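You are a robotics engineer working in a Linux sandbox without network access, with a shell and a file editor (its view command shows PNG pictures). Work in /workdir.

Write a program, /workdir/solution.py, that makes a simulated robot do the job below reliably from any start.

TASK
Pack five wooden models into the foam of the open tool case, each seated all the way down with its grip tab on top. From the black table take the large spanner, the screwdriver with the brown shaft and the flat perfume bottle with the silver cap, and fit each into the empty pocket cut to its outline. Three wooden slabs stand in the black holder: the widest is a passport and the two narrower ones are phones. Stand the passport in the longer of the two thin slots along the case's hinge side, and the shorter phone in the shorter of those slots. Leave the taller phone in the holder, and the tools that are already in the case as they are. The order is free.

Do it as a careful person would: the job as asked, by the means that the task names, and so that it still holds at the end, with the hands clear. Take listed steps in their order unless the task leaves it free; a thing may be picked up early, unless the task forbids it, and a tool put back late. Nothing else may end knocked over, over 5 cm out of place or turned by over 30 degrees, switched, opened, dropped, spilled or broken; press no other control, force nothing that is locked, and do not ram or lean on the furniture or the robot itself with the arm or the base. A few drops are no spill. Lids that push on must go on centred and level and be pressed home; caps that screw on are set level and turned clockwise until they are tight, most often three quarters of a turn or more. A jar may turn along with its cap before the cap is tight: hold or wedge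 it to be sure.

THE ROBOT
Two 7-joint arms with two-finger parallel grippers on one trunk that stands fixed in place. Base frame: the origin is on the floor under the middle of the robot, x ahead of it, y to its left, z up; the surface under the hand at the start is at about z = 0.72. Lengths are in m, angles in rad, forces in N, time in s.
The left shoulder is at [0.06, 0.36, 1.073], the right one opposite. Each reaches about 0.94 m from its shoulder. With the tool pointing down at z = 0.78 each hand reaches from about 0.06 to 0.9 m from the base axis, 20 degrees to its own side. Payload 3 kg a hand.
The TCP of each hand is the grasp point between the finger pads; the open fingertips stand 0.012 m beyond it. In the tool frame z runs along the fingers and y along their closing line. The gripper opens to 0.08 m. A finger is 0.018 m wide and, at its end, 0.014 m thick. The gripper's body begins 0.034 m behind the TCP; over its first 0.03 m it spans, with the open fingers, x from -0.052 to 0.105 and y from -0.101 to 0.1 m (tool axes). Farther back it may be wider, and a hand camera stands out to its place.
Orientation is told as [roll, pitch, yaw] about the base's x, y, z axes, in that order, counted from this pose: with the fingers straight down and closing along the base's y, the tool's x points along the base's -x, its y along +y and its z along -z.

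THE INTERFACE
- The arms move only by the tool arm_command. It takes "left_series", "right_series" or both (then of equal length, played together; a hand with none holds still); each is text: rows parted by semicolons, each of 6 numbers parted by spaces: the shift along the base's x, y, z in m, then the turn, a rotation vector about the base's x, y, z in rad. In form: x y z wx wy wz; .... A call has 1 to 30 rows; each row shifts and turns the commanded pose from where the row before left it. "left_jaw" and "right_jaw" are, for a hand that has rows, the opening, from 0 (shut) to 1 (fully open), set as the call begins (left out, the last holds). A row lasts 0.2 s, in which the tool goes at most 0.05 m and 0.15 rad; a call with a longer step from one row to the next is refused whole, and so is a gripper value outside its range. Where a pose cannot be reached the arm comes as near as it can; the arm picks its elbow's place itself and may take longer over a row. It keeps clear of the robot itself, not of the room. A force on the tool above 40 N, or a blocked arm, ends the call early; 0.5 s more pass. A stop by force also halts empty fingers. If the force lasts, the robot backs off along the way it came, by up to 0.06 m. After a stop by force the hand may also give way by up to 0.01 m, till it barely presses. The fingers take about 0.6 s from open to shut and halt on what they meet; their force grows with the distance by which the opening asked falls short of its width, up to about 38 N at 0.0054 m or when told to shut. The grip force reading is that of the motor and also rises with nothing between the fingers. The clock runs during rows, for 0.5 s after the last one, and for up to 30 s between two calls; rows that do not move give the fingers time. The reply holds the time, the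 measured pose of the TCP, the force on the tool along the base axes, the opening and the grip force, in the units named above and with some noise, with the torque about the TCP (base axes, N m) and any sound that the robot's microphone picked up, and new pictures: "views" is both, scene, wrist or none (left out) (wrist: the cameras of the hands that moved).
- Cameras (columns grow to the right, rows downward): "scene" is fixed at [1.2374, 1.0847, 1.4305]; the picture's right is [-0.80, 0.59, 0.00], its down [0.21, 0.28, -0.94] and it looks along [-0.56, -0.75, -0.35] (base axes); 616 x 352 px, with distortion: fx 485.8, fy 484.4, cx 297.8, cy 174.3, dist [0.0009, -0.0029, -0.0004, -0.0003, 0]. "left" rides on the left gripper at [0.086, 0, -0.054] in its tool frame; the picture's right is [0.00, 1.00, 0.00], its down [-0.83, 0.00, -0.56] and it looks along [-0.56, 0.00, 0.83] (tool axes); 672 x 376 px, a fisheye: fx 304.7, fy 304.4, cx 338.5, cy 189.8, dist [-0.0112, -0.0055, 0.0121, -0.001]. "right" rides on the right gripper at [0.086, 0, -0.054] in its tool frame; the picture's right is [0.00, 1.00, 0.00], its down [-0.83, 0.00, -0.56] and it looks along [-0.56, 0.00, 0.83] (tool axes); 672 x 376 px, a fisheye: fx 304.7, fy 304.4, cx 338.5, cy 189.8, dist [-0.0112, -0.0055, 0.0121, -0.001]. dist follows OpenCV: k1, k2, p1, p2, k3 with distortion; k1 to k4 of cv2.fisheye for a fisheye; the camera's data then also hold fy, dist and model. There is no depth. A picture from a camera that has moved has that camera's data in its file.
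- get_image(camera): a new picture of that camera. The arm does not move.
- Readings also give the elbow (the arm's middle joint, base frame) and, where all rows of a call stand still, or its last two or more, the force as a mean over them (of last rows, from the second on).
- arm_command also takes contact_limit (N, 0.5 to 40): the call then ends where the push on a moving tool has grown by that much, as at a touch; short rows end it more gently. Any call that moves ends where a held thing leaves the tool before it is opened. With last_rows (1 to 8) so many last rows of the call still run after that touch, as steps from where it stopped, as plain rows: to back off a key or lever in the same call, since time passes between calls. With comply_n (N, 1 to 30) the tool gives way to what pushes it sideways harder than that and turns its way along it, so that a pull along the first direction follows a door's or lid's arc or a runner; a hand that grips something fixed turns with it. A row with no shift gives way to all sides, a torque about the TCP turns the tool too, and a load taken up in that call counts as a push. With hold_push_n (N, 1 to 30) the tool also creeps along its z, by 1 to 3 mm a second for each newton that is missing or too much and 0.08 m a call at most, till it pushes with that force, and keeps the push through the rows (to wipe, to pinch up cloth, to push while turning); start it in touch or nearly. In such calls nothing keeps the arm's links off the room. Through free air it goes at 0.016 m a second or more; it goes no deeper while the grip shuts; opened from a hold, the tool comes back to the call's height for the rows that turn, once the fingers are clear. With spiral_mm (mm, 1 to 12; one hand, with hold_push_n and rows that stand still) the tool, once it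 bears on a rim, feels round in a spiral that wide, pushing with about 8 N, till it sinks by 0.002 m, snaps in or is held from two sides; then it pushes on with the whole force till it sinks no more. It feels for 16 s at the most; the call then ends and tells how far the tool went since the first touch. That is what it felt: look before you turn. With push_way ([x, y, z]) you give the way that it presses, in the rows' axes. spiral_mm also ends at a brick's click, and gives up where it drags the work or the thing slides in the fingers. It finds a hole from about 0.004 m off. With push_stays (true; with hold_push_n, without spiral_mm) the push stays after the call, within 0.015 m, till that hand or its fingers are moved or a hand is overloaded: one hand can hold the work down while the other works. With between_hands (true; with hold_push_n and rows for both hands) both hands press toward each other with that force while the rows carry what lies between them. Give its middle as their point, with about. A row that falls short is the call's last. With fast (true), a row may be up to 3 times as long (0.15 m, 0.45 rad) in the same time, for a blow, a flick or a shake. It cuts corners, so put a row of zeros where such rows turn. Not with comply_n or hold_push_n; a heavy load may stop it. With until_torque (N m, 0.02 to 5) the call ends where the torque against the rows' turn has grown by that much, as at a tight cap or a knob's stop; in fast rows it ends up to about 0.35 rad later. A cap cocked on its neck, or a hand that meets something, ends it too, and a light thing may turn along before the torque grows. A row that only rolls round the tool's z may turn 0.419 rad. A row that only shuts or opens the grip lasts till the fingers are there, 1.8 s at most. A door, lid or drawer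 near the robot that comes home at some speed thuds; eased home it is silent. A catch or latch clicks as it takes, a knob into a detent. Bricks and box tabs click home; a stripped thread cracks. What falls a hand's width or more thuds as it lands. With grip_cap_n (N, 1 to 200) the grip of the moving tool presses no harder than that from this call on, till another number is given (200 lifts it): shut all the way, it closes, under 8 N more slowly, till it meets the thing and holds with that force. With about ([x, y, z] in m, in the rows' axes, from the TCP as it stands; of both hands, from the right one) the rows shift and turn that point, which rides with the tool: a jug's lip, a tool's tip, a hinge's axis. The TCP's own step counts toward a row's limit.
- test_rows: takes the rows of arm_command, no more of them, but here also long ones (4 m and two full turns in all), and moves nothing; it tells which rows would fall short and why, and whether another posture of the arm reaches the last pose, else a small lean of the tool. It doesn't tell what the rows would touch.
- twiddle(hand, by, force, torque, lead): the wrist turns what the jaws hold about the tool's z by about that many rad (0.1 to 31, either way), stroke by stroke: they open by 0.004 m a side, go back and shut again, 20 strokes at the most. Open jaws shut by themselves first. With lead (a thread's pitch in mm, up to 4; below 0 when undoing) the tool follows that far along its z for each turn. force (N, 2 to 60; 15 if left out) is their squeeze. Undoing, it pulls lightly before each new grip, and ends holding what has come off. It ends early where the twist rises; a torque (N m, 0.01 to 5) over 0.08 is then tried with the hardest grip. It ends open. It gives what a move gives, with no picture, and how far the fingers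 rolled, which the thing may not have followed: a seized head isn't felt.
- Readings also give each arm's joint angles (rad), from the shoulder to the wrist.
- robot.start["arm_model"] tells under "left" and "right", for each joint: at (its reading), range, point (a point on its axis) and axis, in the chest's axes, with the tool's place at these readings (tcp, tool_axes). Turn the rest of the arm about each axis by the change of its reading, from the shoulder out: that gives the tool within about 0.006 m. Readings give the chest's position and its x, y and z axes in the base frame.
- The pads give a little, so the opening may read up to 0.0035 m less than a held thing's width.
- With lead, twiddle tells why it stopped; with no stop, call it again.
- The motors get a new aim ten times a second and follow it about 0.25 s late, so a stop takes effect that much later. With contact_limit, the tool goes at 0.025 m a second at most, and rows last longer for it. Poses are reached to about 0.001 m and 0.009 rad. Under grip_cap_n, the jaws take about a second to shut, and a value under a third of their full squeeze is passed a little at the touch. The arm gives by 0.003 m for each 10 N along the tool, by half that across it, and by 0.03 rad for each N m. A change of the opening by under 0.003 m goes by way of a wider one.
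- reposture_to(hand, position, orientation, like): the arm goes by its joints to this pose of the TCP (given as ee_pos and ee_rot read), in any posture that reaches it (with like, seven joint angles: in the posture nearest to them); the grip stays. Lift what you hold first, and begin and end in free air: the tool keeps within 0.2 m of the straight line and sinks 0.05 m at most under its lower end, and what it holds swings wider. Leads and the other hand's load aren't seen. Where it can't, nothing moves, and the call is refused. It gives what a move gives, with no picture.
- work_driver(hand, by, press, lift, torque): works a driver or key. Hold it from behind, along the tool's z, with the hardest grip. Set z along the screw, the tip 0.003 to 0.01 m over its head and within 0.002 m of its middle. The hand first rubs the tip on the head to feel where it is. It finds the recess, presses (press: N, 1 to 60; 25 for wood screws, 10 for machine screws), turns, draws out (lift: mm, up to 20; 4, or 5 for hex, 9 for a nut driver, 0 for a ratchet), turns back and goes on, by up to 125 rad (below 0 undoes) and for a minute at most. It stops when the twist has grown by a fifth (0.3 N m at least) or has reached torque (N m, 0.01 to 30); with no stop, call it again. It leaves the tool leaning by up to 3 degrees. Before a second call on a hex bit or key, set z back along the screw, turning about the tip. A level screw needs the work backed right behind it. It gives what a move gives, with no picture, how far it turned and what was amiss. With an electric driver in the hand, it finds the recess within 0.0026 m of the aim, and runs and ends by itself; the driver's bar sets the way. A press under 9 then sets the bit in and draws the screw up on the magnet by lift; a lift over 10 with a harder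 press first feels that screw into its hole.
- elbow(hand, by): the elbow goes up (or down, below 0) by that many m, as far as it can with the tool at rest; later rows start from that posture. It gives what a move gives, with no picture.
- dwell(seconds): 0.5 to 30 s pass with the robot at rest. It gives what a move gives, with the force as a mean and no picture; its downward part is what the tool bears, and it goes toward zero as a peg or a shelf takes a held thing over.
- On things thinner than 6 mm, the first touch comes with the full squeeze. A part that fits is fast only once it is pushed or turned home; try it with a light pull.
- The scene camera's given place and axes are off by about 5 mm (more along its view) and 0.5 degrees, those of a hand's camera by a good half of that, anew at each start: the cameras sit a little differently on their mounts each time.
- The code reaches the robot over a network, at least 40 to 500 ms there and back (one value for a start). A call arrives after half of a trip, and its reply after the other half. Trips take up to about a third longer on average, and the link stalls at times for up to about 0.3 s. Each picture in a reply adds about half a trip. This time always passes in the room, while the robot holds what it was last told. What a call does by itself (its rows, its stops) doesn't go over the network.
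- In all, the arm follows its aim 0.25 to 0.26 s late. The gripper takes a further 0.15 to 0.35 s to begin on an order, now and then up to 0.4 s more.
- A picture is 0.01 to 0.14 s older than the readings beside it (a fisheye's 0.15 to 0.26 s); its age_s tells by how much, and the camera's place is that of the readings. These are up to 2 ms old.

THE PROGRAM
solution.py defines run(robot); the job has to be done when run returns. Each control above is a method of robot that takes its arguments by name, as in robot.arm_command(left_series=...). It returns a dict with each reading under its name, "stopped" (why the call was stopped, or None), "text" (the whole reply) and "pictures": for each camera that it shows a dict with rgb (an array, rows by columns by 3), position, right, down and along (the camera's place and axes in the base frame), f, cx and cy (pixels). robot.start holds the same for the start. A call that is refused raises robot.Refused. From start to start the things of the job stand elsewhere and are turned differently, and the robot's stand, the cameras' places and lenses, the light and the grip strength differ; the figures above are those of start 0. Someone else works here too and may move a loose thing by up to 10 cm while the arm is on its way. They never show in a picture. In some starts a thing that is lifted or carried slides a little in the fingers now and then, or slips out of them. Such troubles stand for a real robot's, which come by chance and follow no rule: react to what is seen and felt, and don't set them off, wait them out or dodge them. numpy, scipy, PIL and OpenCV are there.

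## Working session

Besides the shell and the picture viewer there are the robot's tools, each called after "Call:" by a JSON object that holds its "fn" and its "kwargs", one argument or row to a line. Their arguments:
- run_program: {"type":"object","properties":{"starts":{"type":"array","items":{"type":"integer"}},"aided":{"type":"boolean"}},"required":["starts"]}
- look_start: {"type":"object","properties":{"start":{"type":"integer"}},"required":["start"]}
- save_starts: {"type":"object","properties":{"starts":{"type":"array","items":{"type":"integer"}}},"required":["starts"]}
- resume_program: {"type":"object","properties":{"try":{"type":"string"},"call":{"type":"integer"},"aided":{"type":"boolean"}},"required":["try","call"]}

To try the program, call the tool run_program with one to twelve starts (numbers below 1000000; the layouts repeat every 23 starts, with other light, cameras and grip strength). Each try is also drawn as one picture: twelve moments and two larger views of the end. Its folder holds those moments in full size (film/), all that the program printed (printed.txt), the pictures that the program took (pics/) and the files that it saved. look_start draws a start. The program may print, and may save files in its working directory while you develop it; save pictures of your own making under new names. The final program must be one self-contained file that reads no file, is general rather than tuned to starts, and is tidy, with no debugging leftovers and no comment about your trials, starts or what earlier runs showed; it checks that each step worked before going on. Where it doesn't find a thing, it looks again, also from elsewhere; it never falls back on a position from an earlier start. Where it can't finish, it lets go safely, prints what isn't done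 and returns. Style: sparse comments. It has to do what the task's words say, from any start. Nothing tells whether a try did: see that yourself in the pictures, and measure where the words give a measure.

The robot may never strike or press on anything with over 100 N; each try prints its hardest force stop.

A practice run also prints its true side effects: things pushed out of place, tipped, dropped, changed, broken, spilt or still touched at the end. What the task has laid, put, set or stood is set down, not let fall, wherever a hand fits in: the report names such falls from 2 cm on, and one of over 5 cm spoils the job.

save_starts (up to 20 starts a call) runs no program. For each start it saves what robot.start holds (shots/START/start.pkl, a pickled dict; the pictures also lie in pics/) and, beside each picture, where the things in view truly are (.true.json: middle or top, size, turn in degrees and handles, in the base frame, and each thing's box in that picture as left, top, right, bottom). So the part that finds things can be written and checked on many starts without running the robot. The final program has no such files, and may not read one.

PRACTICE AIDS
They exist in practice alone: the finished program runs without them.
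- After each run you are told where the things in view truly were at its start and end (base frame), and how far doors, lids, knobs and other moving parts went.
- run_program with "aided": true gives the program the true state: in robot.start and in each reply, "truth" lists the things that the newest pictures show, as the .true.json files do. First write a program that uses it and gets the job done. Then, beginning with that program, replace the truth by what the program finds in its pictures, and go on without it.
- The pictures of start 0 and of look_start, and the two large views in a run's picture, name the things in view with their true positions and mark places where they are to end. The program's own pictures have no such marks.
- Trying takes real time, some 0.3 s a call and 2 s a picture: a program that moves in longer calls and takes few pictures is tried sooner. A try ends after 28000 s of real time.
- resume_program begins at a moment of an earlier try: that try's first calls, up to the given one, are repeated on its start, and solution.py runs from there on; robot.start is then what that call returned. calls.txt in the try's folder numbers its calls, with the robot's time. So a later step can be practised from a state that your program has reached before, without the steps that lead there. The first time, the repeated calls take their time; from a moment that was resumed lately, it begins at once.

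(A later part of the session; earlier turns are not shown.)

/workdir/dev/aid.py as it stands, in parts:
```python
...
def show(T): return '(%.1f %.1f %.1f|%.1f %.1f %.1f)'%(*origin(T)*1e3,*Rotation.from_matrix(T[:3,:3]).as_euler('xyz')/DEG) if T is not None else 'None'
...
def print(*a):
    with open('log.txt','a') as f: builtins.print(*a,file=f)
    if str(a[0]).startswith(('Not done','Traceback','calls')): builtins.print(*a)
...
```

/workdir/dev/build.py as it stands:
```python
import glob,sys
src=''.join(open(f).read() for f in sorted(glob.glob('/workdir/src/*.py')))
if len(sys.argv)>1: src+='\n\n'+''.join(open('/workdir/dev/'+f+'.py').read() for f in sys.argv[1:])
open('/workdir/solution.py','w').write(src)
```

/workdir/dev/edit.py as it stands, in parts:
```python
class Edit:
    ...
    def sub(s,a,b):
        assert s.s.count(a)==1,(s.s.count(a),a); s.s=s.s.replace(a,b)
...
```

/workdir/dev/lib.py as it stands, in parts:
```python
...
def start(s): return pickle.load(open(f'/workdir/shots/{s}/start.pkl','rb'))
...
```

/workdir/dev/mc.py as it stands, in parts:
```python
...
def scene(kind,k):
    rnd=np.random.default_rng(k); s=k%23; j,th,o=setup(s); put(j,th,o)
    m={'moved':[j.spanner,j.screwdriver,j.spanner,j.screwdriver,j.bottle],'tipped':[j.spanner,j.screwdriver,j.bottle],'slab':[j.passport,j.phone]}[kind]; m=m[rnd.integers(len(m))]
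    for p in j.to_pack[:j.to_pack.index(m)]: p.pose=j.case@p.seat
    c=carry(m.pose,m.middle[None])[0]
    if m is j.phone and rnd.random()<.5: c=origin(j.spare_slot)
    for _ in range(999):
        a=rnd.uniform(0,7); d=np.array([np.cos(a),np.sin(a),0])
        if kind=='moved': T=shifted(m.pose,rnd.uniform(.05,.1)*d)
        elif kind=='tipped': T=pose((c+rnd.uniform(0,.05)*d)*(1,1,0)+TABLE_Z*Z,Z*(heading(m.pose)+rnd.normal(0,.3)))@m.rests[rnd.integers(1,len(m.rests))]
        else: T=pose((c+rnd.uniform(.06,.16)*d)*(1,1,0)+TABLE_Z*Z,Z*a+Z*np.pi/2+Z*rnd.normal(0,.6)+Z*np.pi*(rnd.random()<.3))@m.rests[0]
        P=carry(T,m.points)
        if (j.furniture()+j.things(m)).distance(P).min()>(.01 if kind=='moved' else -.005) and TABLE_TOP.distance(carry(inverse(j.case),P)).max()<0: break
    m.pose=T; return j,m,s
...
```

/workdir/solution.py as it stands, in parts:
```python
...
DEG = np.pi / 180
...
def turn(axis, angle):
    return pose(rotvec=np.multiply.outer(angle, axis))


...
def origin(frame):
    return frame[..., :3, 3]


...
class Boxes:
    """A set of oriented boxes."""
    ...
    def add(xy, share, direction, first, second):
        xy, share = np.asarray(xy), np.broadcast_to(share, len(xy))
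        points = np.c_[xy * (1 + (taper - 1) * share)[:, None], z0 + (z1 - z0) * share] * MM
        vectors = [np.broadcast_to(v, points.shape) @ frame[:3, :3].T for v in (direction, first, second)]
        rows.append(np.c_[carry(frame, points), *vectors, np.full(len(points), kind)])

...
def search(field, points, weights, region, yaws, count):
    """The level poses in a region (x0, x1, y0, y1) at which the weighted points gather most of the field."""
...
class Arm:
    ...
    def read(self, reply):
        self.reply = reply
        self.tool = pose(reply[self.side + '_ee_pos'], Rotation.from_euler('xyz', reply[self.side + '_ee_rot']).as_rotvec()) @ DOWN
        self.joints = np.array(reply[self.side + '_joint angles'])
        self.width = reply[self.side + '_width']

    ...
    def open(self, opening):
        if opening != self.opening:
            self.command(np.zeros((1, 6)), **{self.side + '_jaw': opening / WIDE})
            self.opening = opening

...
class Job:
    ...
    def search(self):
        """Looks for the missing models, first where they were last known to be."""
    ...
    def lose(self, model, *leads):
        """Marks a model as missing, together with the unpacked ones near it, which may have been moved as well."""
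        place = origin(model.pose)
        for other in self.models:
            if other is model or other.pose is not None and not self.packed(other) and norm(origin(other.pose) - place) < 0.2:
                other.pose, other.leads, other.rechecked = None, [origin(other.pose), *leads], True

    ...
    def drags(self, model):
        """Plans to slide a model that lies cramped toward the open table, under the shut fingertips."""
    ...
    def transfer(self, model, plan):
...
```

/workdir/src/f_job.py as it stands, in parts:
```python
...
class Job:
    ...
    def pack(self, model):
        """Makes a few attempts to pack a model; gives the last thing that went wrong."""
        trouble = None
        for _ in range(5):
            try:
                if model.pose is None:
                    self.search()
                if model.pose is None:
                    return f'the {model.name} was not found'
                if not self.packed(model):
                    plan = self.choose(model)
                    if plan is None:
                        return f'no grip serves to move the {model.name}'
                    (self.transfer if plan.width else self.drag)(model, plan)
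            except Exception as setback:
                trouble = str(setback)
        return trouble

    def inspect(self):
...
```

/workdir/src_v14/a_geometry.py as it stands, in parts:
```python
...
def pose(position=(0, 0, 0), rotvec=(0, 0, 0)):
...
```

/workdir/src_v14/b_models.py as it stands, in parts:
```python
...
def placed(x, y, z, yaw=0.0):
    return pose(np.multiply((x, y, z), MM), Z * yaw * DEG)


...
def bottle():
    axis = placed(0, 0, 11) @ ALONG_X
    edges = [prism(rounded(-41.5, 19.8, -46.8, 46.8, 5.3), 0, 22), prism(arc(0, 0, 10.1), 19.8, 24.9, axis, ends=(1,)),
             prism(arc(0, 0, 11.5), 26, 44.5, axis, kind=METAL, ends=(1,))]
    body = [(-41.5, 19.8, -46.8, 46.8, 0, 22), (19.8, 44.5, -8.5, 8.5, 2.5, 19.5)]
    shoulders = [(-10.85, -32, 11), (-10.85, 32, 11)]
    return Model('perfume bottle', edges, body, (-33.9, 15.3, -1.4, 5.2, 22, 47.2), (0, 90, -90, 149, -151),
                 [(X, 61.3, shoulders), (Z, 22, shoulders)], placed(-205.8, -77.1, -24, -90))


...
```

Call:
{"fn": "run_program", "kwargs": {
  "starts": [100,101,102,103,104,105,106,107,108,109,110,111]
}}

```text
start 100: the program ran to its end; ended at 388 s after 134 calls; force stops 0; side effects: none; picture: runs/017_start100/film.png
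truly, at the start (base frame, m): large wooden spanner middle [0.442, 0.117, 0.738], turned -70.0 degrees; large spanner pocket top [0.738, -0.118, 0.912], turned 1.0 degrees; wooden screwdriver middle [0.315, 0.314, 0.746], turned -166.0 degrees; screwdriver pocket top [0.726, -0.045, 0.898], turned 180.0 degrees; wooden passport middle [0.358, -0.212, 0.817], turned -90.0 degrees; passport pocket top [0.664, -0.329, 0.843], turned 0.0 degrees; small wooden phone middle [0.358, -0.356, 0.818], turned -90.0 degrees; wooden perfume bottle middle [0.299, -0.041, 0.744], turned -73.0 degrees; perfume pocket top [0.657, -0.258, 0.904], turned -90.0 degrees; near stay link middle [0.542, -0.416, 1.077], turned to -0.0 degrees (shut 0.0, open 178.0); near stay arm middle [0.538, -0.294, 0.982], turned to -0.0 degrees (shut -4.0, open 175.0); near case latch middle [0.683, 0.076, 0.888], turned to 176.0 degrees (shut 0.0, open 176.0); large wooden phone middle [0.386, -0.356, 0.832], turned -90.0 degrees; slotted holder middle [0.37, -0.28, 0.759], turned -90.0 degrees
truly, at the end (base frame, m): large wooden spanner middle [0.738, -0.118, 0.931], turned 0.0 degrees; large spanner pocket top [0.738, -0.118, 0.912], turned 1.0 degrees; wooden screwdriver middle [0.726, -0.046, 0.925], turned 180.0 degrees; screwdriver pocket top [0.726, -0.045, 0.898], turned -180.0 degrees; wooden passport middle [0.666, -0.329, 0.917], turned 0.0 degrees; small wooden phone middle [0.769, -0.328, 0.893], turned 0.0 degrees; wooden perfume bottle middle [0.656, -0.254, 0.928], turned 92.0 degrees; perfume pocket top [0.657, -0.258, 0.904], turned -90.0 degrees; near stay link middle [0.542, -0.416, 1.077], turned to -0.0 degrees (shut 0.0, open 178.0); near stay arm middle [0.538, -0.294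, 0.982], turned to -0.0 degrees (shut -4.0, open 175.0); large wooden phone middle [0.386, -0.356, 0.832], turned -90.0 degrees
truly, parts that move: near stay link turns from 0 (shut) to 178 (open) degrees: -0 at the start, -0 to -0 on the way, -0 at the end; near stay arm turns from -4 (shut) to 175 (open) degrees: -0 at the start, -0 to -0 on the way, -0 at the end; near case latch turns from 0 (shut) to 176 (open) degrees: 176 at the start, 176 to 176 on the way, 176 at the end; tool case lid turns from 0 (shut) to 94 (open) degrees: 93.9 at the start, 93.9 to 93.9 on the way, 93.9 at the end; far case latch turns from 0 (shut) to 176 (open) degrees: 176 at the start, 176 to 176 on the way, 176 at the end

start 101: the program ran to its end; ended at 451 s after 140 calls; force stops 0; side effects: none; picture: runs/017_start101/film.png
truly, at the start (base frame, m): large wooden spanner middle [0.531, 0.075, 0.738], turned -59.0 degrees; large spanner pocket top [0.788, -0.068, 0.912], turned 1.0 degrees; wooden screwdriver middle [0.423, 0.336, 0.746], turned 10.0 degrees; screwdriver pocket top [0.776, 0.005, 0.898], turned 180.0 degrees; wooden passport middle [0.408, -0.163, 0.817], turned -90.0 degrees; small wooden phone middle [0.408, -0.306, 0.818], turned -90.0 degrees; wooden perfume bottle middle [0.349, 0.008, 0.744], turned -73.0 degrees; perfume pocket top [0.706, -0.208, 0.904], turned -90.0 degrees; near stay link middle [0.591, -0.366, 1.077], turned to -0.0 degrees (shut 0.0, open 178.0); near stay arm middle [0.588, -0.244, 0.982], turned to -0.0 degrees (shut -4.0, open 175.0); near case latch middle [0.733, 0.126, 0.888], turned to 176.0 degrees (shut 0.0, open 176.0); large wooden phone middle [0.436, -0.306, 0.832], turned -90.0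 degrees
truly, at the end (base frame, m): large wooden spanner middle [0.789, -0.069, 0.931], turned 0.0 degrees; large spanner pocket top [0.788, -0.068, 0.912], turned 1.0 degrees; wooden screwdriver middle [0.776, 0.006, 0.925], turned 180.0 degrees; screwdriver pocket top [0.776, 0.005, 0.898], turned 180.0 degrees; wooden passport middle [0.714, -0.279, 0.917], turned 0.0 degrees; small wooden phone middle [0.821, -0.278, 0.893], turned 0.0 degrees; wooden perfume bottle middle [0.707, -0.203, 0.928], turned 92.0 degrees; perfume pocket top [0.706, -0.208, 0.904], turned -90.0 degrees; near stay link middle [0.591, -0.366, 1.077], turned to -0.0 degrees (shut 0.0, open 178.0)
truly, parts that move: near stay link turns from 0 (shut) to 178 (open) degrees: -0 at the start, -0 to -0 on the way, -0 at the end; near stay arm turns from -4 (shut) to 175 (open) degrees: -0 at the start, -0 to -0 on the way, -0 at the end; near case latch turns from 0 (shut) to 176 (open) degrees: 176 at the start, 176 to 176 on the way, 176 at the end; tool case lid turns from 0 (shut) to 94 (open) degrees: 93.9 at the start, 93.9 to 93.9 on the way, 93.9 at the end; far case latch turns from 0 (shut) to 176 (open) degrees: 176 at the start, 176 to 176 on the way, 176 at the end; far stay link turns from 0 (shut) to 178 (open) degrees: -0 at the start, -0 to -0 on the way, -0 at the end; far stay arm turns from -4 (shut) to 175 (open) degrees: -0 at the start, -0 to -0 on the way, -0 at the end

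start 102: the program ran to its end; ended at 439 s after 133 calls; force stops 0; side effects: none; picture: runs/017_start102/film.png
truly, at the start (base frame, m): large wooden spanner middle [0.496, 0.025, 0.738], turned 112.0 degrees; large spanner pocket top [0.788, -0.118, 0.912], turned 1.0 degrees; wooden screwdriver middle [0.371, 0.292, 0.746], turned -13.0 degrees; screwdriver pocket top [0.776, -0.045, 0.898], turned 180.0 degrees; wooden passport middle [0.408, -0.213, 0.817], turned -90.0 degrees; small wooden phone middle [0.408, -0.356, 0.818], turned -90.0 degrees; wooden perfume bottle middle [0.349, -0.042, 0.744], turned -73.0 degrees; perfume pocket top [0.706, -0.258, 0.904], turned -90.0 degrees; near stay arm middle [0.588, -0.294, 0.982], turned to -0.0 degrees (shut -4.0, open 175.0); near stay link middle [0.591, -0.416, 1.077], turned to -0.0 degrees (shut 0.0, open 178.0); large wooden phone middle [0.436, -0.356, 0.832], turned -90.0 degrees; slotted holder middle [0.42, -0.28, 0.759], turned -90.0 degrees; perfume bottle cap middle [0.348, -0.079, 0.732], turned 71.0 degrees
truly, at the end (base frame, m): large wooden spanner middle [0.789, -0.118, 0.931], turned 1.0 degrees; large spanner pocket top [0.788, -0.118, 0.912], turned 1.0 degrees; wooden screwdriver middle [0.776, -0.046, 0.925], turned 180.0 degrees; screwdriver pocket top [0.776, -0.045, 0.898], turned 180.0 degrees; wooden passport middle [0.714, -0.328, 0.917], turned 0.0 degrees; small wooden phone middle [0.819, -0.327, 0.893], turned 0.0 degrees; wooden perfume bottle middle [0.706, -0.254, 0.928], turned 91.0 degrees; perfume pocket top [0.706, -0.258, 0.904], turned -90.0 degrees; near stay link middle [0.591, -0.416, 1.077], turned to -0.0 degrees (shut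 0.0, open 178.0); near stay arm middle [0.588, -0.294, 0.982], turned to -0.0 degrees (shut -4.0, open 175.0)
truly, parts that move: near stay arm turns from -4 (shut) to 175 (open) degrees: -0 at the start, -0 to -0 on the way, -0 at the end; near stay link turns from 0 (shut) to 178 (open) degrees: -0 at the start, -0 to -0 on the way, -0 at the end; tool case lid turns from 0 (shut) to 94 (open) degrees: 93.9 at the start, 93.9 to 93.9 on the way, 93.9 at the end; near case latch turns from 0 (shut) to 176 (open) degrees: 176 at the start, 176 to 176 on the way, 176 at the end; far case latch turns from 0 (shut) to 176 (open) degrees: 176 at the start, 176 to 176 on the way, 176 at the end; far stay arm turns from -4 (shut) to 175 (open) degrees: -0 at the start, -0 to -0 on the way, -0 at the end

start 103: the program ran to its end; ended at 398 s after 128 calls; force stops 0; side effects: none; picture: runs/017_start103/film.png
truly, at the start (base frame, m): large wooden spanner middle [0.418, 0.219, 0.738], turned -99.0 degrees; large spanner pocket top [0.838, -0.118, 0.912], turned 1.0 degrees; wooden screwdriver middle [0.578, 0.233, 0.746], turned 62.0 degrees; screwdriver pocket top [0.826, -0.045, 0.898], turned 180.0 degrees; wooden passport middle [0.458, -0.213, 0.817], turned -90.0 degrees; small wooden phone middle [0.458, -0.356, 0.818], turned -90.0 degrees; wooden perfume bottle middle [0.399, -0.042, 0.744], turned -73.0 degrees; perfume pocket top [0.756, -0.258, 0.904], turned -90.0 degrees; near stay link middle [0.641, -0.416, 1.077], turned to -0.0 degrees (shut 0.0, open 178.0); near stay arm middle [0.638, -0.294, 0.982], turned to -0.0 degrees (shut -4.0, open 175.0); large wooden phone middle [0.486, -0.356, 0.832], turned -90.0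 degrees; slotted holder middle [0.47, -0.28, 0.759], turned -90.0 degrees; near case latch middle [0.783, 0.076, 0.888], turned to 176.0 degrees (shut 0.0, open 176.0)
truly, at the end (base frame, m): large wooden spanner middle [0.839, -0.119, 0.931], turned 0.0 degrees; large spanner pocket top [0.838, -0.118, 0.912], turned 1.0 degrees; wooden screwdriver middle [0.826, -0.046, 0.925], turned 180.0 degrees; screwdriver pocket top [0.826, -0.045, 0.898], turned 180.0 degrees; wooden passport middle [0.763, -0.328, 0.917], turned 0.0 degrees; small wooden phone middle [0.87, -0.329, 0.893], turned 180.0 degrees; wooden perfume bottle middle [0.757, -0.254, 0.928], turned 91.0 degrees; perfume pocket top [0.756, -0.258, 0.904], turned -90.0 degrees; near stay link middle [0.641, -0.416, 1.077], turned to -0.0 degrees (shut 0.0, open 178.0)
truly, parts that move: near stay link turns from 0 (shut) to 178 (open) degrees: -0 at the start, -0 to -0 on the way, -0 at the end; near stay arm turns from -4 (shut) to 175 (open) degrees: -0 at the start, -0 to -0 on the way, -0 at the end; near case latch turns from 0 (shut) to 176 (open) degrees: 176 at the start, 176 to 176 on the way, 176 at the end; tool case lid turns from 0 (shut) to 94 (open) degrees: 93.9 at the start, 93.9 to 93.9 on the way, 93.9 at the end

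start 104: the program ran to its end; ended at 483 s after 144 calls; force stops 0; side effects: none; picture: runs/017_start104/film.png
truly, at the start (base frame, m): large wooden spanner middle [0.478, 0.079, 0.738], turned -130.0 degrees; large spanner pocket top [0.738, -0.118, 0.912], turned 1.0 degrees; wooden screwdriver middle [0.313, 0.291, 0.746], turned 31.0 degrees; screwdriver pocket top [0.726, -0.045, 0.898], turned 180.0 degrees; wooden passport middle [0.358, -0.212, 0.817], turned -90.0 degrees; passport pocket top [0.664, -0.329, 0.843], turned 0.0 degrees; small wooden phone middle [0.358, -0.356, 0.818], turned -90.0 degrees; wooden perfume bottle middle [0.299, -0.041, 0.744], turned -73.0 degrees; perfume pocket top [0.657, -0.258, 0.904], turned -90.0 degrees; near stay link middle [0.542, -0.416, 1.077], turned to -0.0 degrees (shut 0.0, open 178.0); near stay arm middle [0.538, -0.294, 0.982], turned to -0.0 degrees (shut -4.0, open 175.0); large wooden phone middle [0.386, -0.356, 0.832], turned -90.0 degrees; tool case lid middle [0.863, -0.529, 1.197], turned to 93.9 degrees (shut 0.0, open 94.0); perfume bottle cap middle [0.298, -0.078, 0.732], turned 71.0 degrees; near case latch middle [0.683, 0.076, 0.888], turned to 176.0 degrees (shut 0.0, open 176.0)
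truly, at the end (base frame, m): large wooden spanner middle [0.738, -0.118, 0.931], turned 1.0 degrees; large spanner pocket top [0.738, -0.118, 0.912], turned 1.0 degrees; wooden screwdriver middle [0.726, -0.045, 0.925], turned 180.0 degrees; screwdriver pocket top [0.726, -0.045, 0.898], turned -180.0 degrees; wooden passport middle [0.664, -0.329, 0.917], turned 0.0 degrees; small wooden phone middle [0.77, -0.328, 0.893], turned 0.0 degrees; wooden perfume bottle middle [0.657, -0.255, 0.928], turned 91.0 degrees; perfume pocket top [0.657, -0.258, 0.904], turned -90.0 degrees; near stay link middle [0.542, -0.416, 1.077], turned to -0.0 degrees (shut 0.0, open 178.0); near stay arm middle [0.538, -0.294, 0.982], turned to -0.0 degrees (shut -4.0, open 175.0); large wooden phone middle [0.386, -0.356, 0.832], turned -90.0 degrees
truly, parts that move: near stay link turns from 0 (shut) to 178 (open) degrees: -0 at the start, -0 to -0 on the way, -0 at the end; near stay arm turns from -4 (shut) to 175 (open) degrees: -0 at the start, -0 to -0 on the way, -0 at the end; tool case lid turns from 0 (shut) to 94 (open) degrees: 93.9 at the start, 93.9 to 93.9 on the way, 93.9 at the end; near case latch turns from 0 (shut) to 176 (open) degrees: 176 at the start, 176 to 176 on the way, 176 at the end; far case latch turns from 0 (shut) to 176 (open) degrees: 176 at the start, 176 to 176 on the way, 176 at the end

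start 105: the program ran to its end; ended at 451 s after 143 calls; force stops 0; side effects: none; picture: runs/017_start105/film.png
truly, at the start (base frame, m): large wooden spanner middle [0.474, -0.016, 0.738], turned 130.0 degrees; large spanner pocket top [0.738, -0.118, 0.912], turned 1.0 degrees; wooden screwdriver middle [0.396, 0.434, 0.746], turned -93.0 degrees; screwdriver pocket top [0.726, -0.045, 0.898], turned 180.0 degrees; wooden passport middle [0.358, -0.212, 0.817], turned -90.0 degrees; small wooden phone middle [0.358, -0.356, 0.818], turned -90.0 degrees; wooden perfume bottle middle [0.299, -0.041, 0.744], turned -73.0 degrees; perfume pocket top [0.657, -0.258, 0.904], turned -90.0 degrees; near stay link middle [0.542, -0.416, 1.077], turned to -0.0 degrees (shut 0.0, open 178.0); near stay arm middle [0.538, -0.294, 0.982], turned to -0.0 degrees (shut -4.0, open 175.0); near case latch middle [0.683, 0.076, 0.888], turned to 176.0 degrees (shut 0.0, open 176.0); large wooden phone middle [0.386, -0.356, 0.832], turned -90.0 degrees; slotted holder middle [0.37, -0.28, 0.759], turned -90.0 degrees
truly, at the end (base frame, m): large wooden spanner middle [0.739, -0.118, 0.931], turned 0.0 degrees; large spanner pocket top [0.738, -0.118, 0.912], turned 1.0 degrees; wooden screwdriver middle [0.728, -0.045, 0.925], turned -180.0 degrees; screwdriver pocket top [0.726, -0.045, 0.898], turned -180.0 degrees; wooden passport middle [0.664, -0.328, 0.917], turned -180.0 degrees; small wooden phone middle [0.769, -0.327, 0.893], turned 0.0 degrees; wooden perfume bottle middle [0.657, -0.254, 0.928], turned 92.0 degrees; near stay link middle [0.542, -0.416, 1.077], turned to -0.0 degrees (shut 0.0, open 178.0); near stay arm middle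 [0.538, -0.294, 0.982], turned to -0.0 degrees (shut -4.0, open 175.0); large wooden phone middle [0.386, -0.356, 0.832], turned -90.0 degrees
truly, parts that move: near stay link turns from 0 (shut) to 178 (open) degrees: -0 at the start, -0 to -0 on the way, -0 at the end; near stay arm turns from -4 (shut) to 175 (open) degrees: -0 at the start, -0 to -0 on the way, -0 at the end; near case latch turns from 0 (shut) to 176 (open) degrees: 176 at the start, 176 to 176 on the way, 176 at the end; tool case lid turns from 0 (shut) to 94 (open) degrees: 93.9 at the start, 93.9 to 93.9 on the way, 93.9 at the end; far case latch turns from 0 (shut) to 176 (open) degrees: 176 at the start, 176 to 176 on the way, 176 at the end; far stay arm turns from -4 (shut) to 175 (open) degrees: -0 at the start, -0 to -0 on the way, -0 at the end

start 106: the program ran to its end; ended at 468 s after 154 calls; force stops 0; side effects: none; picture: runs/017_start106/film.png
truly, at the start (base frame, m): large wooden spanner middle [0.569, 0.158, 0.738], turned -174.0 degrees; large spanner pocket top [0.838, -0.118, 0.912], turned 1.0 degrees; wooden screwdriver middle [0.438, 0.339, 0.746], turned -3.0 degrees; screwdriver pocket top [0.826, -0.045, 0.898], turned 180.0 degrees; wooden passport middle [0.458, -0.212, 0.817], turned -90.0 degrees; small wooden phone middle [0.458, -0.356, 0.818], turned -90.0 degrees; wooden perfume bottle middle [0.399, -0.041, 0.744], turned -73.0 degrees; perfume pocket top [0.757, -0.258, 0.904], turned -90.0 degrees; near stay link middle [0.642, -0.416, 1.077], turned to -0.0 degrees (shut 0.0, open 178.0); near stay arm middle [0.638, -0.294, 0.982], turned to -0.0 degrees (shut -4.0, open 175.0); large wooden phone middle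 [0.486, -0.356, 0.832], turned -90.0 degrees
truly, at the end (base frame, m): large wooden spanner middle [0.836, -0.118, 0.931], turned 1.0 degrees; large spanner pocket top [0.838, -0.118, 0.912], turned 1.0 degrees; wooden screwdriver middle [0.825, -0.046, 0.925], turned -180.0 degrees; screwdriver pocket top [0.826, -0.045, 0.898], turned -180.0 degrees; wooden passport middle [0.762, -0.328, 0.917], turned 0.0 degrees; small wooden phone middle [0.872, -0.327, 0.893], turned -180.0 degrees; wooden perfume bottle middle [0.757, -0.254, 0.928], turned 91.0 degrees; perfume pocket top [0.757, -0.258, 0.904], turned -90.0 degrees; near stay link middle [0.642, -0.416, 1.077], turned to -0.0 degrees (shut 0.0, open 178.0)
truly, parts that move: near stay link turns from 0 (shut) to 178 (open) degrees: -0 at the start, -0 to -0 on the way, -0 at the end; near stay arm turns from -4 (shut) to 175 (open) degrees: -0 at the start, -0 to -0 on the way, -0 at the end; tool case lid turns from 0 (shut) to 94 (open) degrees: 93.9 at the start, 93.9 to 93.9 on the way, 93.9 at the end; near case latch turns from 0 (shut) to 176 (open) degrees: 176 at the start, 176 to 176 on the way, 176 at the end

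start 107: the program ran to its end; ended at 407 s after 143 calls; force stops 0; side effects: none; picture: runs/017_start107/film.png
truly, at the start (base frame, m): large wooden spanner middle [0.383, 0.259, 0.738], turned 79.0 degrees; large spanner pocket top [0.838, -0.018, 0.912], turned 1.0 degrees; wooden screwdriver middle [0.556, 0.293, 0.746], turned 45.0 degrees; screwdriver pocket top [0.826, 0.055, 0.898], turned 180.0 degrees; wooden passport middle [0.458, -0.112, 0.817], turned -90.0 degrees; passport pocket top [0.764, -0.229, 0.843], turned 0.0 degrees; small wooden phone middle [0.458, -0.256, 0.818], turned -90.0 degrees; phone pocket top [0.871, -0.228, 0.818], turned 0.0 degrees; wooden perfume bottle middle [0.399, 0.059, 0.744], turned -73.0 degrees; perfume pocket top [0.757, -0.158, 0.904], turned -90.0 degrees; near stay link middle [0.642, -0.316, 1.077], turned to -0.0 degrees (shut 0.0, open 178.0); near stay arm middle [0.638, -0.194, 0.982], turned to -0.0 degrees (shut -4.0, open 175.0); large wooden phone middle [0.486, -0.256, 0.832], turned -90.0 degrees; slotted holder middle [0.47, -0.18, 0.759], turned -90.0 degrees; near case latch middle [0.783, 0.176, 0.888], turned to 176.0 degrees (shut 0.0, open 176.0)
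truly, at the end (base frame, m): large wooden spanner middle [0.839, -0.019, 0.931], turned 0.0 degrees; large spanner pocket top [0.838, -0.018, 0.912], turned 1.0 degrees; wooden screwdriver middle [0.826, 0.055, 0.925], turned 180.0 degrees; screwdriver pocket top [0.826, 0.055, 0.898], turned 180.0 degrees; wooden passport middle [0.765, -0.229, 0.917], turned 0.0 degrees; small wooden phone middle [0.87, -0.228, 0.893], turned 0.0 degrees; wooden perfume bottle middle [0.757, -0.154, 0.928], turned 91.0 degrees; perfume pocket top [0.757, -0.158, 0.904], turned -90.0 degrees; near stay link middle [0.642, -0.316, 1.077], turned to -0.0 degrees (shut 0.0, open 178.0)
truly, parts that move: near stay link turns from 0 (shut) to 178 (open) degrees: -0 at the start, -0 to -0 on the way, -0 at the end; near stay arm turns from -4 (shut) to 175 (open) degrees: -0 at the start, -0 to -0 on the way, -0 at the end; near case latch turns from 0 (shut) to 176 (open) degrees: 176 at the start, 176 to 176 on the way, 176 at the end; tool case lid turns from 0 (shut) to 94 (open) degrees: 93.9 at the start, 93.9 to 93.9 on the way, 93.9 at the end; far case latch turns from 0 (shut) to 176 (open) degrees: 176 at the start, 176 to 176 on the way, 176 at the end

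start 108: the program ran to its end; ended at 416 s after 126 calls; force stops 0; side effects: none; picture: runs/017_start108/film.png
truly, at the start (base frame, m): large wooden spanner middle [0.398, 0.014, 0.738], turned 91.0 degrees; large spanner pocket top [0.738, -0.118, 0.912], turned 1.0 degrees; wooden screwdriver middle [0.453, 0.343, 0.746], turned 16.0 degrees; screwdriver pocket top [0.726, -0.045, 0.898], turned 180.0 degrees; wooden passport middle [0.358, -0.212, 0.817], turned -90.0 degrees; small wooden phone middle [0.358, -0.356, 0.818], turned -90.0 degrees; wooden perfume bottle middle [0.299, -0.041, 0.744], turned -73.0 degrees; perfume pocket top [0.657, -0.258, 0.904], turned -90.0 degrees; near stay link middle [0.542, -0.416, 1.077], turned to -0.0 degrees (shut 0.0, open 178.0); near stay arm middle [0.538, -0.294, 0.982], turned to -0.0 degrees (shut -4.0, open 175.0); near case latch middle [0.683, 0.076, 0.888], turned to 176.0 degrees (shut 0.0, open 176.0); large wooden phone middle [0.386, -0.356, 0.832], turned -90.0 degrees; tool case lid middle [0.863, -0.529, 1.197], turned to 93.9 degrees (shut 0.0, open 94.0)
truly, at the end (base frame, m): large wooden spanner middle [0.739, -0.119, 0.931], turned 0.0 degrees; large spanner pocket top [0.738, -0.118, 0.912], turned 1.0 degrees; wooden screwdriver middle [0.726, -0.046, 0.925], turned 180.0 degrees; screwdriver pocket top [0.726, -0.045, 0.898], turned -180.0 degrees; wooden passport middle [0.665, -0.329, 0.917], turned 180.0 degrees; small wooden phone middle [0.77, -0.328, 0.893], turned 0.0 degrees; wooden perfume bottle middle [0.656, -0.254, 0.928], turned 91.0 degrees; perfume pocket top [0.657, -0.258, 0.904], turned -90.0 degrees; near stay link middle [0.542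, -0.416, 1.077], turned to -0.0 degrees (shut 0.0, open 178.0); near stay arm middle [0.538, -0.294, 0.982], turned to -0.0 degrees (shut -4.0, open 175.0); large wooden phone middle [0.386, -0.356, 0.832], turned -90.0 degrees
truly, parts that move: near stay link turns from 0 (shut) to 178 (open) degrees: -0 at the start, -0 to -0 on the way, -0 at the end; near stay arm turns from -4 (shut) to 175 (open) degrees: -0 at the start, -0 to -0 on the way, -0 at the end; near case latch turns from 0 (shut) to 176 (open) degrees: 176 at the start, 176 to 176 on the way, 176 at the end; tool case lid turns from 0 (shut) to 94 (open) degrees: 93.9 at the start, 93.9 to 93.9 on the way, 93.9 at the end; far case latch turns from 0 (shut) to 176 (open) degrees: 176 at the start, 176 to 176 on the way, 176 at the end

start 109: the program ran to its end; ended at 445 s after 141 calls; force stops 0; side effects: none; picture: runs/017_start109/film.png
truly, at the start (base frame, m): large wooden spanner middle [0.273, 0.15, 0.738], turned 82.0 degrees; large spanner pocket top [0.738, -0.118, 0.912], turned 1.0 degrees; wooden screwdriver middle [0.45, 0.341, 0.746], turned 56.0 degrees; screwdriver pocket top [0.726, -0.045, 0.898], turned 180.0 degrees; wooden passport middle [0.358, -0.212, 0.817], turned -90.0 degrees; passport pocket top [0.664, -0.329, 0.843], turned 0.0 degrees; small wooden phone middle [0.358, -0.356, 0.818], turned -90.0 degrees; phone pocket top [0.771, -0.328, 0.818], turned 0.0 degrees; wooden perfume bottle middle [0.299, -0.041, 0.744], turned -73.0 degrees; perfume pocket top [0.657, -0.258, 0.904], turned -90.0 degrees; near stay link middle [0.542, -0.416, 1.077], turned to -0.0 degrees (shut 0.0, open 178.0); near stay arm middle [0.538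, -0.294, 0.982], turned to -0.0 degrees (shut -4.0, open 175.0); near case latch middle [0.683, 0.076, 0.888], turned to 176.0 degrees (shut 0.0, open 176.0); large wooden phone middle [0.386, -0.356, 0.832], turned -90.0 degrees
truly, at the end (base frame, m): large wooden spanner middle [0.738, -0.118, 0.931], turned 0.0 degrees; large spanner pocket top [0.738, -0.118, 0.912], turned 1.0 degrees; wooden screwdriver middle [0.727, -0.045, 0.925], turned 179.0 degrees; screwdriver pocket top [0.726, -0.045, 0.898], turned 180.0 degrees; wooden passport middle [0.664, -0.329, 0.917], turned 0.0 degrees; small wooden phone middle [0.771, -0.329, 0.893], turned 0.0 degrees; wooden perfume bottle middle [0.656, -0.254, 0.928], turned 91.0 degrees; perfume pocket top [0.657, -0.258, 0.904], turned -90.0 degrees; near stay link middle [0.542, -0.416, 1.077], turned to -0.0 degrees (shut 0.0, open 178.0); near stay arm middle [0.538, -0.294, 0.982], turned to -0.0 degrees (shut -4.0, open 175.0); large wooden phone middle [0.386, -0.356, 0.832], turned -90.0 degrees
truly, parts that move: near stay link turns from 0 (shut) to 178 (open) degrees: -0 at the start, -0 to -0 on the way, -0 at the end; near stay arm turns from -4 (shut) to 175 (open) degrees: -0 at the start, -0 to -0 on the way, -0 at the end; near case latch turns from 0 (shut) to 176 (open) degrees: 176 at the start, 176 to 176 on the way, 176 at the end; tool case lid turns from 0 (shut) to 94 (open) degrees: 93.9 at the start, 93.9 to 93.9 on the way, 93.9 at the end

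start 110: the program ran to its end; ended at 446 s after 132 calls; force stops 0; side effects: none; picture: runs/017_start110/film.png
truly, at the start (base frame, m): large wooden spanner middle [0.507, 0.05, 0.738], turned 110.0 degrees; large spanner pocket top [0.788, -0.068, 0.912], turned 1.0 degrees; wooden screwdriver middle [0.45, 0.263, 0.746], turned -170.0 degrees; screwdriver pocket top [0.776, 0.005, 0.898], turned 180.0 degrees; wooden passport middle [0.408, -0.162, 0.817], turned -90.0 degrees; small wooden phone middle [0.408, -0.306, 0.818], turned -90.0 degrees; wooden perfume bottle middle [0.349, 0.009, 0.744], turned -73.0 degrees; perfume pocket top [0.707, -0.208, 0.904], turned -90.0 degrees; near stay link middle [0.592, -0.366, 1.077], turned to -0.0 degrees (shut 0.0, open 178.0); near stay arm middle [0.588, -0.244, 0.982], turned to -0.0 degrees (shut -4.0, open 175.0); near case latch middle [0.733, 0.126, 0.888], turned to 176.0 degrees (shut 0.0, open 176.0); large wooden phone middle [0.436, -0.306, 0.832], turned -90.0 degrees
truly, at the end (base frame, m): large wooden spanner middle [0.789, -0.067, 0.931], turned 0.0 degrees; large spanner pocket top [0.788, -0.068, 0.912], turned 1.0 degrees; wooden screwdriver middle [0.776, 0.005, 0.925], turned 180.0 degrees; screwdriver pocket top [0.776, 0.005, 0.898], turned -180.0 degrees; wooden passport middle [0.714, -0.278, 0.917], turned 0.0 degrees; small wooden phone middle [0.821, -0.278, 0.893], turned 0.0 degrees; wooden perfume bottle middle [0.707, -0.204, 0.928], turned 91.0 degrees; perfume pocket top [0.707, -0.208, 0.904], turned -90.0 degrees; near stay link middle [0.592, -0.366, 1.077], turned to -0.0 degrees (shut 0.0, open 178.0)
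truly, parts that move: near stay link turns from 0 (shut) to 178 (open) degrees: -0 at the start, -0 to -0 on the way, -0 at the end; near stay arm turns from -4 (shut) to 175 (open) degrees: -0 at the start, -0 to -0 on the way, -0 at the end; near case latch turns from 0 (shut) to 176 (open) degrees: 176 at the start, 176 to 176 on the way, 176 at the end; tool case lid turns from 0 (shut) to 94 (open) degrees: 93.9 at the start, 93.9 to 93.9 on the way, 93.9 at the end; far case latch turns from 0 (shut) to 176 (open) degrees: 176 at the start, 176 to 176 on the way, 176 at the end; far stay arm turns from -4 (shut) to 175 (open) degrees: -0 at the start, -0 to -0 on the way, -0 at the end

start 111: the program ran to its end; ended at 496 s after 152 calls; force stops 0; side effects: none; picture: runs/017_start111/film.png
truly, at the start (base frame, m): large wooden spanner middle [0.36, 0.205, 0.738], turned 177.0 degrees; large spanner pocket top [0.738, -0.018, 0.912], turned 1.0 degrees; wooden screwdriver middle [0.478, 0.31, 0.746], turned 14.0 degrees; screwdriver pocket top [0.726, 0.055, 0.898], turned 180.0 degrees; wooden passport middle [0.358, -0.112, 0.817], turned -90.0 degrees; small wooden phone middle [0.358, -0.256, 0.818], turned -90.0 degrees; wooden perfume bottle middle [0.299, 0.059, 0.744], turned -73.0 degrees; perfume pocket top [0.657, -0.158, 0.904], turned -90.0 degrees; near stay link middle [0.542, -0.316, 1.077], turned to -0.0 degrees (shut 0.0, open 178.0); near stay arm middle [0.538, -0.194, 0.982], turned to -0.0 degrees (shut -4.0, open 175.0); near case latch middle [0.683, 0.176, 0.888], turned to 176.0 degrees (shut 0.0, open 176.0); large wooden phone middle [0.386, -0.256, 0.832], turned -90.0 degrees; tool case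 lid middle [0.863, -0.429, 1.197], turned to 93.9 degrees (shut 0.0, open 94.0); slotted holder middle [0.37, -0.18, 0.759], turned -90.0 degrees
truly, at the end (base frame, m): large wooden spanner middle [0.739, -0.018, 0.931], turned 0.0 degrees; large spanner pocket top [0.738, -0.018, 0.912], turned 1.0 degrees; wooden screwdriver middle [0.726, 0.056, 0.925], turned -180.0 degrees; screwdriver pocket top [0.726, 0.055, 0.898], turned -180.0 degrees; wooden passport middle [0.664, -0.228, 0.917], turned 0.0 degrees; small wooden phone middle [0.771, -0.228, 0.893], turned 1.0 degrees; wooden perfume bottle middle [0.657, -0.153, 0.928], turned 92.0 degrees; perfume pocket top [0.657, -0.158, 0.904], turned -90.0 degrees; near stay link middle [0.542, -0.316, 1.077], turned to -0.0 degrees (shut 0.0, open 178.0)
truly, parts that move: near stay link turns from 0 (shut) to 178 (open) degrees: -0 at the start, -0 to -0 on the way, -0 at the end; near stay arm turns from -4 (shut) to 175 (open) degrees: -0 at the start, -0 to -0 on the way, -0 at the end; near case latch turns from 0 (shut) to 176 (open) degrees: 176 at the start, 176 to 176 on the way, 176 at the end; tool case lid turns from 0 (shut) to 94 (open) degrees: 93.9 at the start, 93.9 to 93.9 on the way, 93.9 at the end; far case latch turns from 0 (shut) to 176 (open) degrees: 176 at the start, 176 to 176 on the way, 176 at the end; far stay arm turns from -4 (shut) to 175 (open) degrees: -0 at the start, -0 to -0 on the way, -0 at the end
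```

View /workdir/runs/017_start104/film.png

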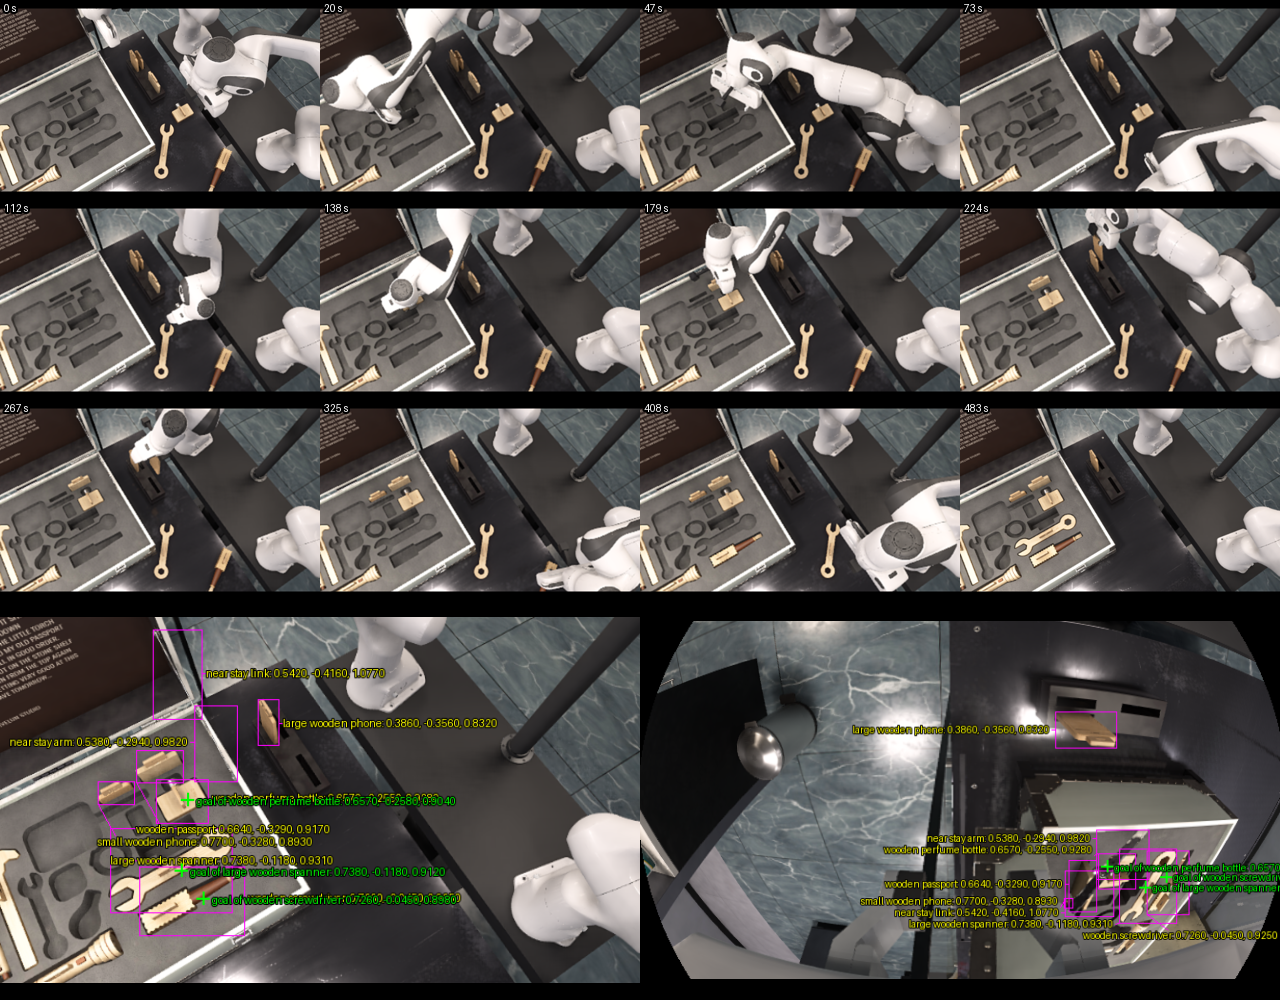

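```bash
cd /workdir; cp solution.py /workdir/dev/solution_v14.py; ls runs/017_start111; cat runs/017_*/printed.txt | head; sed -n 25,32p runs/017_start111/calls.txt | cut -c1-220; grep -ciE "left the tool|thud" runs/017_*/calls.txt
```

```text
calls.txt
film
film.png
pics
printed.txt
solution.py
25 118.1 s arm_command
26 119.4 s arm_command
27 120.3 s arm_command
28 123.2 s arm_command
29 124.5 s arm_command
30 128.4 s arm_command
31 131.1 s arm_command
32 135.9 s arm_command
runs/017_start100/calls.txt:0
runs/017_start101/calls.txt:0
runs/017_start102/calls.txt:0
runs/017_start103/calls.txt:0
runs/017_start104/calls.txt:0
runs/017_start105/calls.txt:0
runs/017_start106/calls.txt:0
runs/017_start107/calls.txt:0
runs/017_start108/calls.txt:0
runs/017_start109/calls.txt:0
runs/017_start110/calls.txt:0
runs/017_start111/calls.txt:0
```

```bash
cd /workdir && export OMP_NUM_THREADS=1 && python - <<'E'
import sys; sys.path.insert(0,'dev')
from edit import Edit
with Edit('src/f_job.py') as e:
    e.sub('''                trouble = str(setback)
''','''                trouble = str(setback)
                print(f'Setback with the {model.name}: {trouble}')
''')
with Edit('src/b_models.py') as e:
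    e.sub("placed(-205.8, -77.1, -24, -90)","placed(-205.8, -77.7, -24, -90)")
with Edit('dev/mc.py') as e:
    e.sub("m={'moved'","m={'any':[j.spanner,j.screwdriver],'moved'")
    e.sub("        elif kind=='tipped'","        elif kind=='any': T=j.case@placed(rnd.uniform(-620,-340),rnd.uniform(60,680),-208,rnd.uniform(0,360))@pose(-m.middle*(1,1,0))\n        elif kind=='tipped'")
    e.sub("kind=='moved' else","kind in('moved','any') else")
E
(timeout 570 python dev/mc.py any 0 70 > /tmp/a.txt &  timeout 570 python dev/mc.py any 100 170 > /tmp/b.txt; wait); cat /tmp/a.txt /tmp/b.txt | wc -l; cat /tmp/a.txt /tmp/b.txt | sed 's/.*) //; s/ *[0-9]*s$//' | sort | uniq -c | sort -rn; grep -h FAIL /tmp/a.txt /tmp/b.txt
```

```text
140
     85 lw7
     40 rw7
      6 rw56
      2 rw51
      2 lw7 lw7
      2 lw51 lw7
      1 rw7 lw7
      1 lw51
      1 lw0 rw7
```

```bash
cd /workdir && diff src_v14/f_job.py src/f_job.py; diff src_v14/b_models.py src/b_models.py; cmp solution.py dev/solution_v14.py && echo "solution.py = v14"; ls runs | tail -2; pgrep -af "dev/" | head; sed -n 175,283p src/c_vision.py
```

```text
614a615
>                 print(f'Setback with the {model.name}: {trouble}')
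140c140
<                  [(X, 61.3, shoulders), (Z, 22, shoulders)], placed(-205.8, -77.1, -24, -90))
---
>                  [(X, 61.3, shoulders), (Z, 22, shoulders)], placed(-205.8, -77.7, -24, -90))
solution.py = v14
017_start110
017_start111
446 bash /dev/fd/3
7610 bash /dev/fd/3
7611 bash /dev/fd/3
            break
    return best


CELL = 4 * MM


def search(field, points, weights, region, yaws, count):
    """The level poses in a region (x0, x1, y0, y1) at which the weighted points gather most of the field."""
    xs, ys = np.arange(*region[:2], CELL), np.arange(*region[2:], CELL)
    half = int(norm(points[:, :2]).max() / CELL) + 2
    scores = np.zeros((len(yaws), len(xs), len(ys)), np.float32)
    for z in np.unique(points[:, 2]):
        layer = field(np.stack(np.broadcast_arrays(xs[:, None], ys, z), -1)).astype(np.float32)
        level = points[:, 2] == z
        for score, yaw in zip(scores, yaws):
            cells = np.round(carry(turn(Z, yaw), points[level])[:, :2] / CELL).astype(int) + half
            kernel = np.zeros((2 * half + 1,) * 2, np.float32)
            np.add.at(kernel, tuple(cells.T), weights[level])
            score += cv2.filter2D(layer, -1, kernel, borderType=cv2.BORDER_CONSTANT)
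    found = []
    for _ in range(count):
        k, i, j = np.unravel_index(scores.argmax(), scores.shape)
        found.append((scores[k, i, j], pose((xs[i], ys[j], 0), Z * yaws[k])))
        scores[np.cos(yaws - yaws[k]) > 0.85, max(i - 4, 0):i + 5, max(j - 4, 0):j + 5] = -1
    return found


def find_case(views):
    """The rough pose of the case, from the pattern of its dark pockets, or None."""
    def relief(points):
        total, seen = 0, 0
        for view in views:
            shade, shows = np.log(view.sample(view.grey, points) + 10), view.shows(points)
            total = total + shows * np.clip((shade - cv2.GaussianBlur(shade, (0, 0), 3)) / 0.08, -1, 1)
            seen = seen + shows
        return total / np.maximum(seen, 1)

    rims, outward = FOAM.edges[:, :3] + FOAM_Z * Z, FOAM.edges[:, 9:12] * 5 * MM
    points = np.concatenate([rims + outward, rims - outward]).round(6)
    weights = np.repeat([1, -1], len(rims)) / (2 * len(rims))
    (score, frame), = search(relief, points, weights, (0.35, 1.3, -0.7, 0.7), np.arange(-30, 31, 2) * DEG, 1)
    return shifted(frame, FOAM_Z * Z) if score > 0.25 else None


def woodiness(views, screens, points):
    """1 where every view that shows the point sees wood, and 0 where one does not; glare may be wood."""
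    shown = np.array([view.shows(points, screens) for view in views])
    least = np.where(shown, [view.sample(view.wooden, points) for view in views], 1).min(0)
    return np.where(shown.any(0), least, 0.15)


def candidates(model, field, region, rest):
    """Rough poses at which the model, lying as `rest` puts it at the origin, would explain the wood that is seen."""
    bulk = model.bulk.at(rest)
    heights = carry(rest, model.points)[:, 2]
    low, high = heights.min(), heights.max()
    levels = [high - 0.045, high - 0.01] if high - low > 0.06 else [low + 0.25 * (high - low), high - 0.008]
    span = np.arange(-0.15, 0.15, CELL / 2)
    points = np.stack(np.meshgrid(span, span, [*levels, high + 0.012]), -1).reshape(-1, 3)
    gap = bulk.distance(points)
    inside, around = gap < MM, (gap > 5 * MM) & (gap < 15 * MM)
    weights = inside / inside.sum() - 0.8 * around / around.sum()
    yaws = np.arange(0, 180 if model.slab and rest[2, 2] > 0.9 else 360, 6) * DEG
    found = search(field, points[weights != 0], weights[weights != 0], region, yaws, 5)
    return [frame @ rest for score, frame in found if score > 0.2]


def stray_wood(views, screens, things, furniture, region, height):
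    """The middles of the largest lumps of wood over a region that two views see and the known things do not explain."""
    step = 6 * MM
    spans = np.arange(*region[:2], step), np.arange(*region[2:], step), height + np.arange(step / 2, 0.17, step)
    grid = np.stack(np.meshgrid(*spans), -1).swapaxes(0, 2)
    wood = np.array([woodiness(views, screens, layer) > 0.8 for layer in grid])
    if wood.any():
        points, eyes = grid[wood], [origin(view.frame) for view in views]
        witnesses = sum(view.shows(points, screens) & ~things.hide(eye, 2 * points - eye) for view, eye in zip(views, eyes))
        wood[wood] = (witnesses > 1) & (furniture.distance(points) > step / 4)
    labels, _ = ndimage.label(wood)
    sizes = np.bincount(labels[wood], minlength=1)
    return [grid[labels == label].mean(0) for label in np.argsort(-sizes)[:3] if sizes[label] > 60]


def silhouette_poses(model, views, things, solid, middle):
    """Poses, in any attitude, at which the model would cover the wood that is seen round a place."""
    random, sights = np.random.default_rng(0), []
    for view in views:
        eye = origin(view.frame)
        track = eye + unit(middle + random.normal(0, 0.06, (700, 1, 3)) - eye) * np.arange(0.1, 0.7, 4 * MM)[:, None]
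        ends = track[np.arange(len(track)), np.minimum((solid.distance(track) > 0).cumprod(1).sum(1), track.shape[1] - 1)]
        wood = view.sample(view.wooden, ends)
        keep = view.shows(ends, things) & (abs(wood - 0.6) > 0.2)
        sights.append((eye, (ends[keep] - eye).T.astype(np.float32), wood[keep] > 0.5))
    wood = np.concatenate([sight[2] for sight in sights])

    def overlap(frames):
        covered = False
        for box, half in zip(model.bulk.frames, model.bulk.halves):
            to_box = inverse(frames @ pose(-model.middle) @ box)
            covered = covered | np.hstack([pierce(to_box, half, eye, rays) for eye, rays, _ in sights])
        return (covered & wood).sum(1) / ((covered | wood).sum(1) + 1)

    frames = pose(middle, Rotation.random(600, random).as_rotvec())
    for count, scale in zip(np.geomspace(40, 6, 14).astype(int), np.geomspace(1, 0.08, 14)):
        frames = frames[np.argsort(-overlap(frames))[:count]]
        moves = random.normal(0, scale, (2, 24, 1, 3)) * random.uniform(0, 1, (2, 24, 1, 1)) * (np.arange(24) > 0)[:, None, None]
        trials = frames @ pose(0.025 * moves[0], 0.5 * moves[1])
        frames = trials[np.array([overlap(row) for row in trials]).argmax(0), np.arange(count)]
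    return frames @ pose(-model.middle)
```

```bash
cd /workdir && export OMP_NUM_THREADS=1 && cat > dev/topple.py <<'E'
# ---- practice only: slides the screwdriver once, and lays each slab flat on the table before packing it
class Stop(BaseException): pass
RND=None; DONE=set()
_pack=Job.pack; _choose2=Job.choose
def choose(self,m):
    if m is self.screwdriver and m.name not in DONE:
        DONE.add(m.name); self.idle_arm=Boxes()
        for p in self.drags(m):
            print('PLAN',SPY.n,m.name,'%s w0 yaw 0 tilt 0'%p.arm.side,show(p.target),'t',SPY.last['clock'],'cpu 0'); return p
    return _choose2(self,m)
Job.choose=choose
def pack(self,model):
    global RND
    if RND is None:
        RND=np.random.default_rng(int(SPY.start['pictures']['left']['rgb'].sum()))
        for m in (self.bottle,self.screwdriver,self.spanner): _pack(self,m)
    if SPY.last['clock']>1500: raise Stop()
    if model.slab and model.name not in DONE:
        DONE.add(model.name); seat=model.seat
        model.seat=placed(RND.uniform(-540,-480),RND.uniform(120,330),-206,RND.uniform(0,360))@turn(X,16*DEG)
        for _ in range(4):
            try:
                if model.pose is None: self.search()
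                p=self.choose(model); self.transfer(model,p)
                if np.allclose(origin(p.target),origin(model.seat)): break
            except Exception: pass
        print('SETBACK',SPY.n,'LAID FLAT',show(model.seat)); model.seat=seat
        if model.pose is not None: self.lose(model)
    return _pack(self,model)
Job.pack=pack
E
python dev/build.py aid topple && python -c "import ast;ast.parse(open('solution.py').read())"
```

```text
(no output)
```

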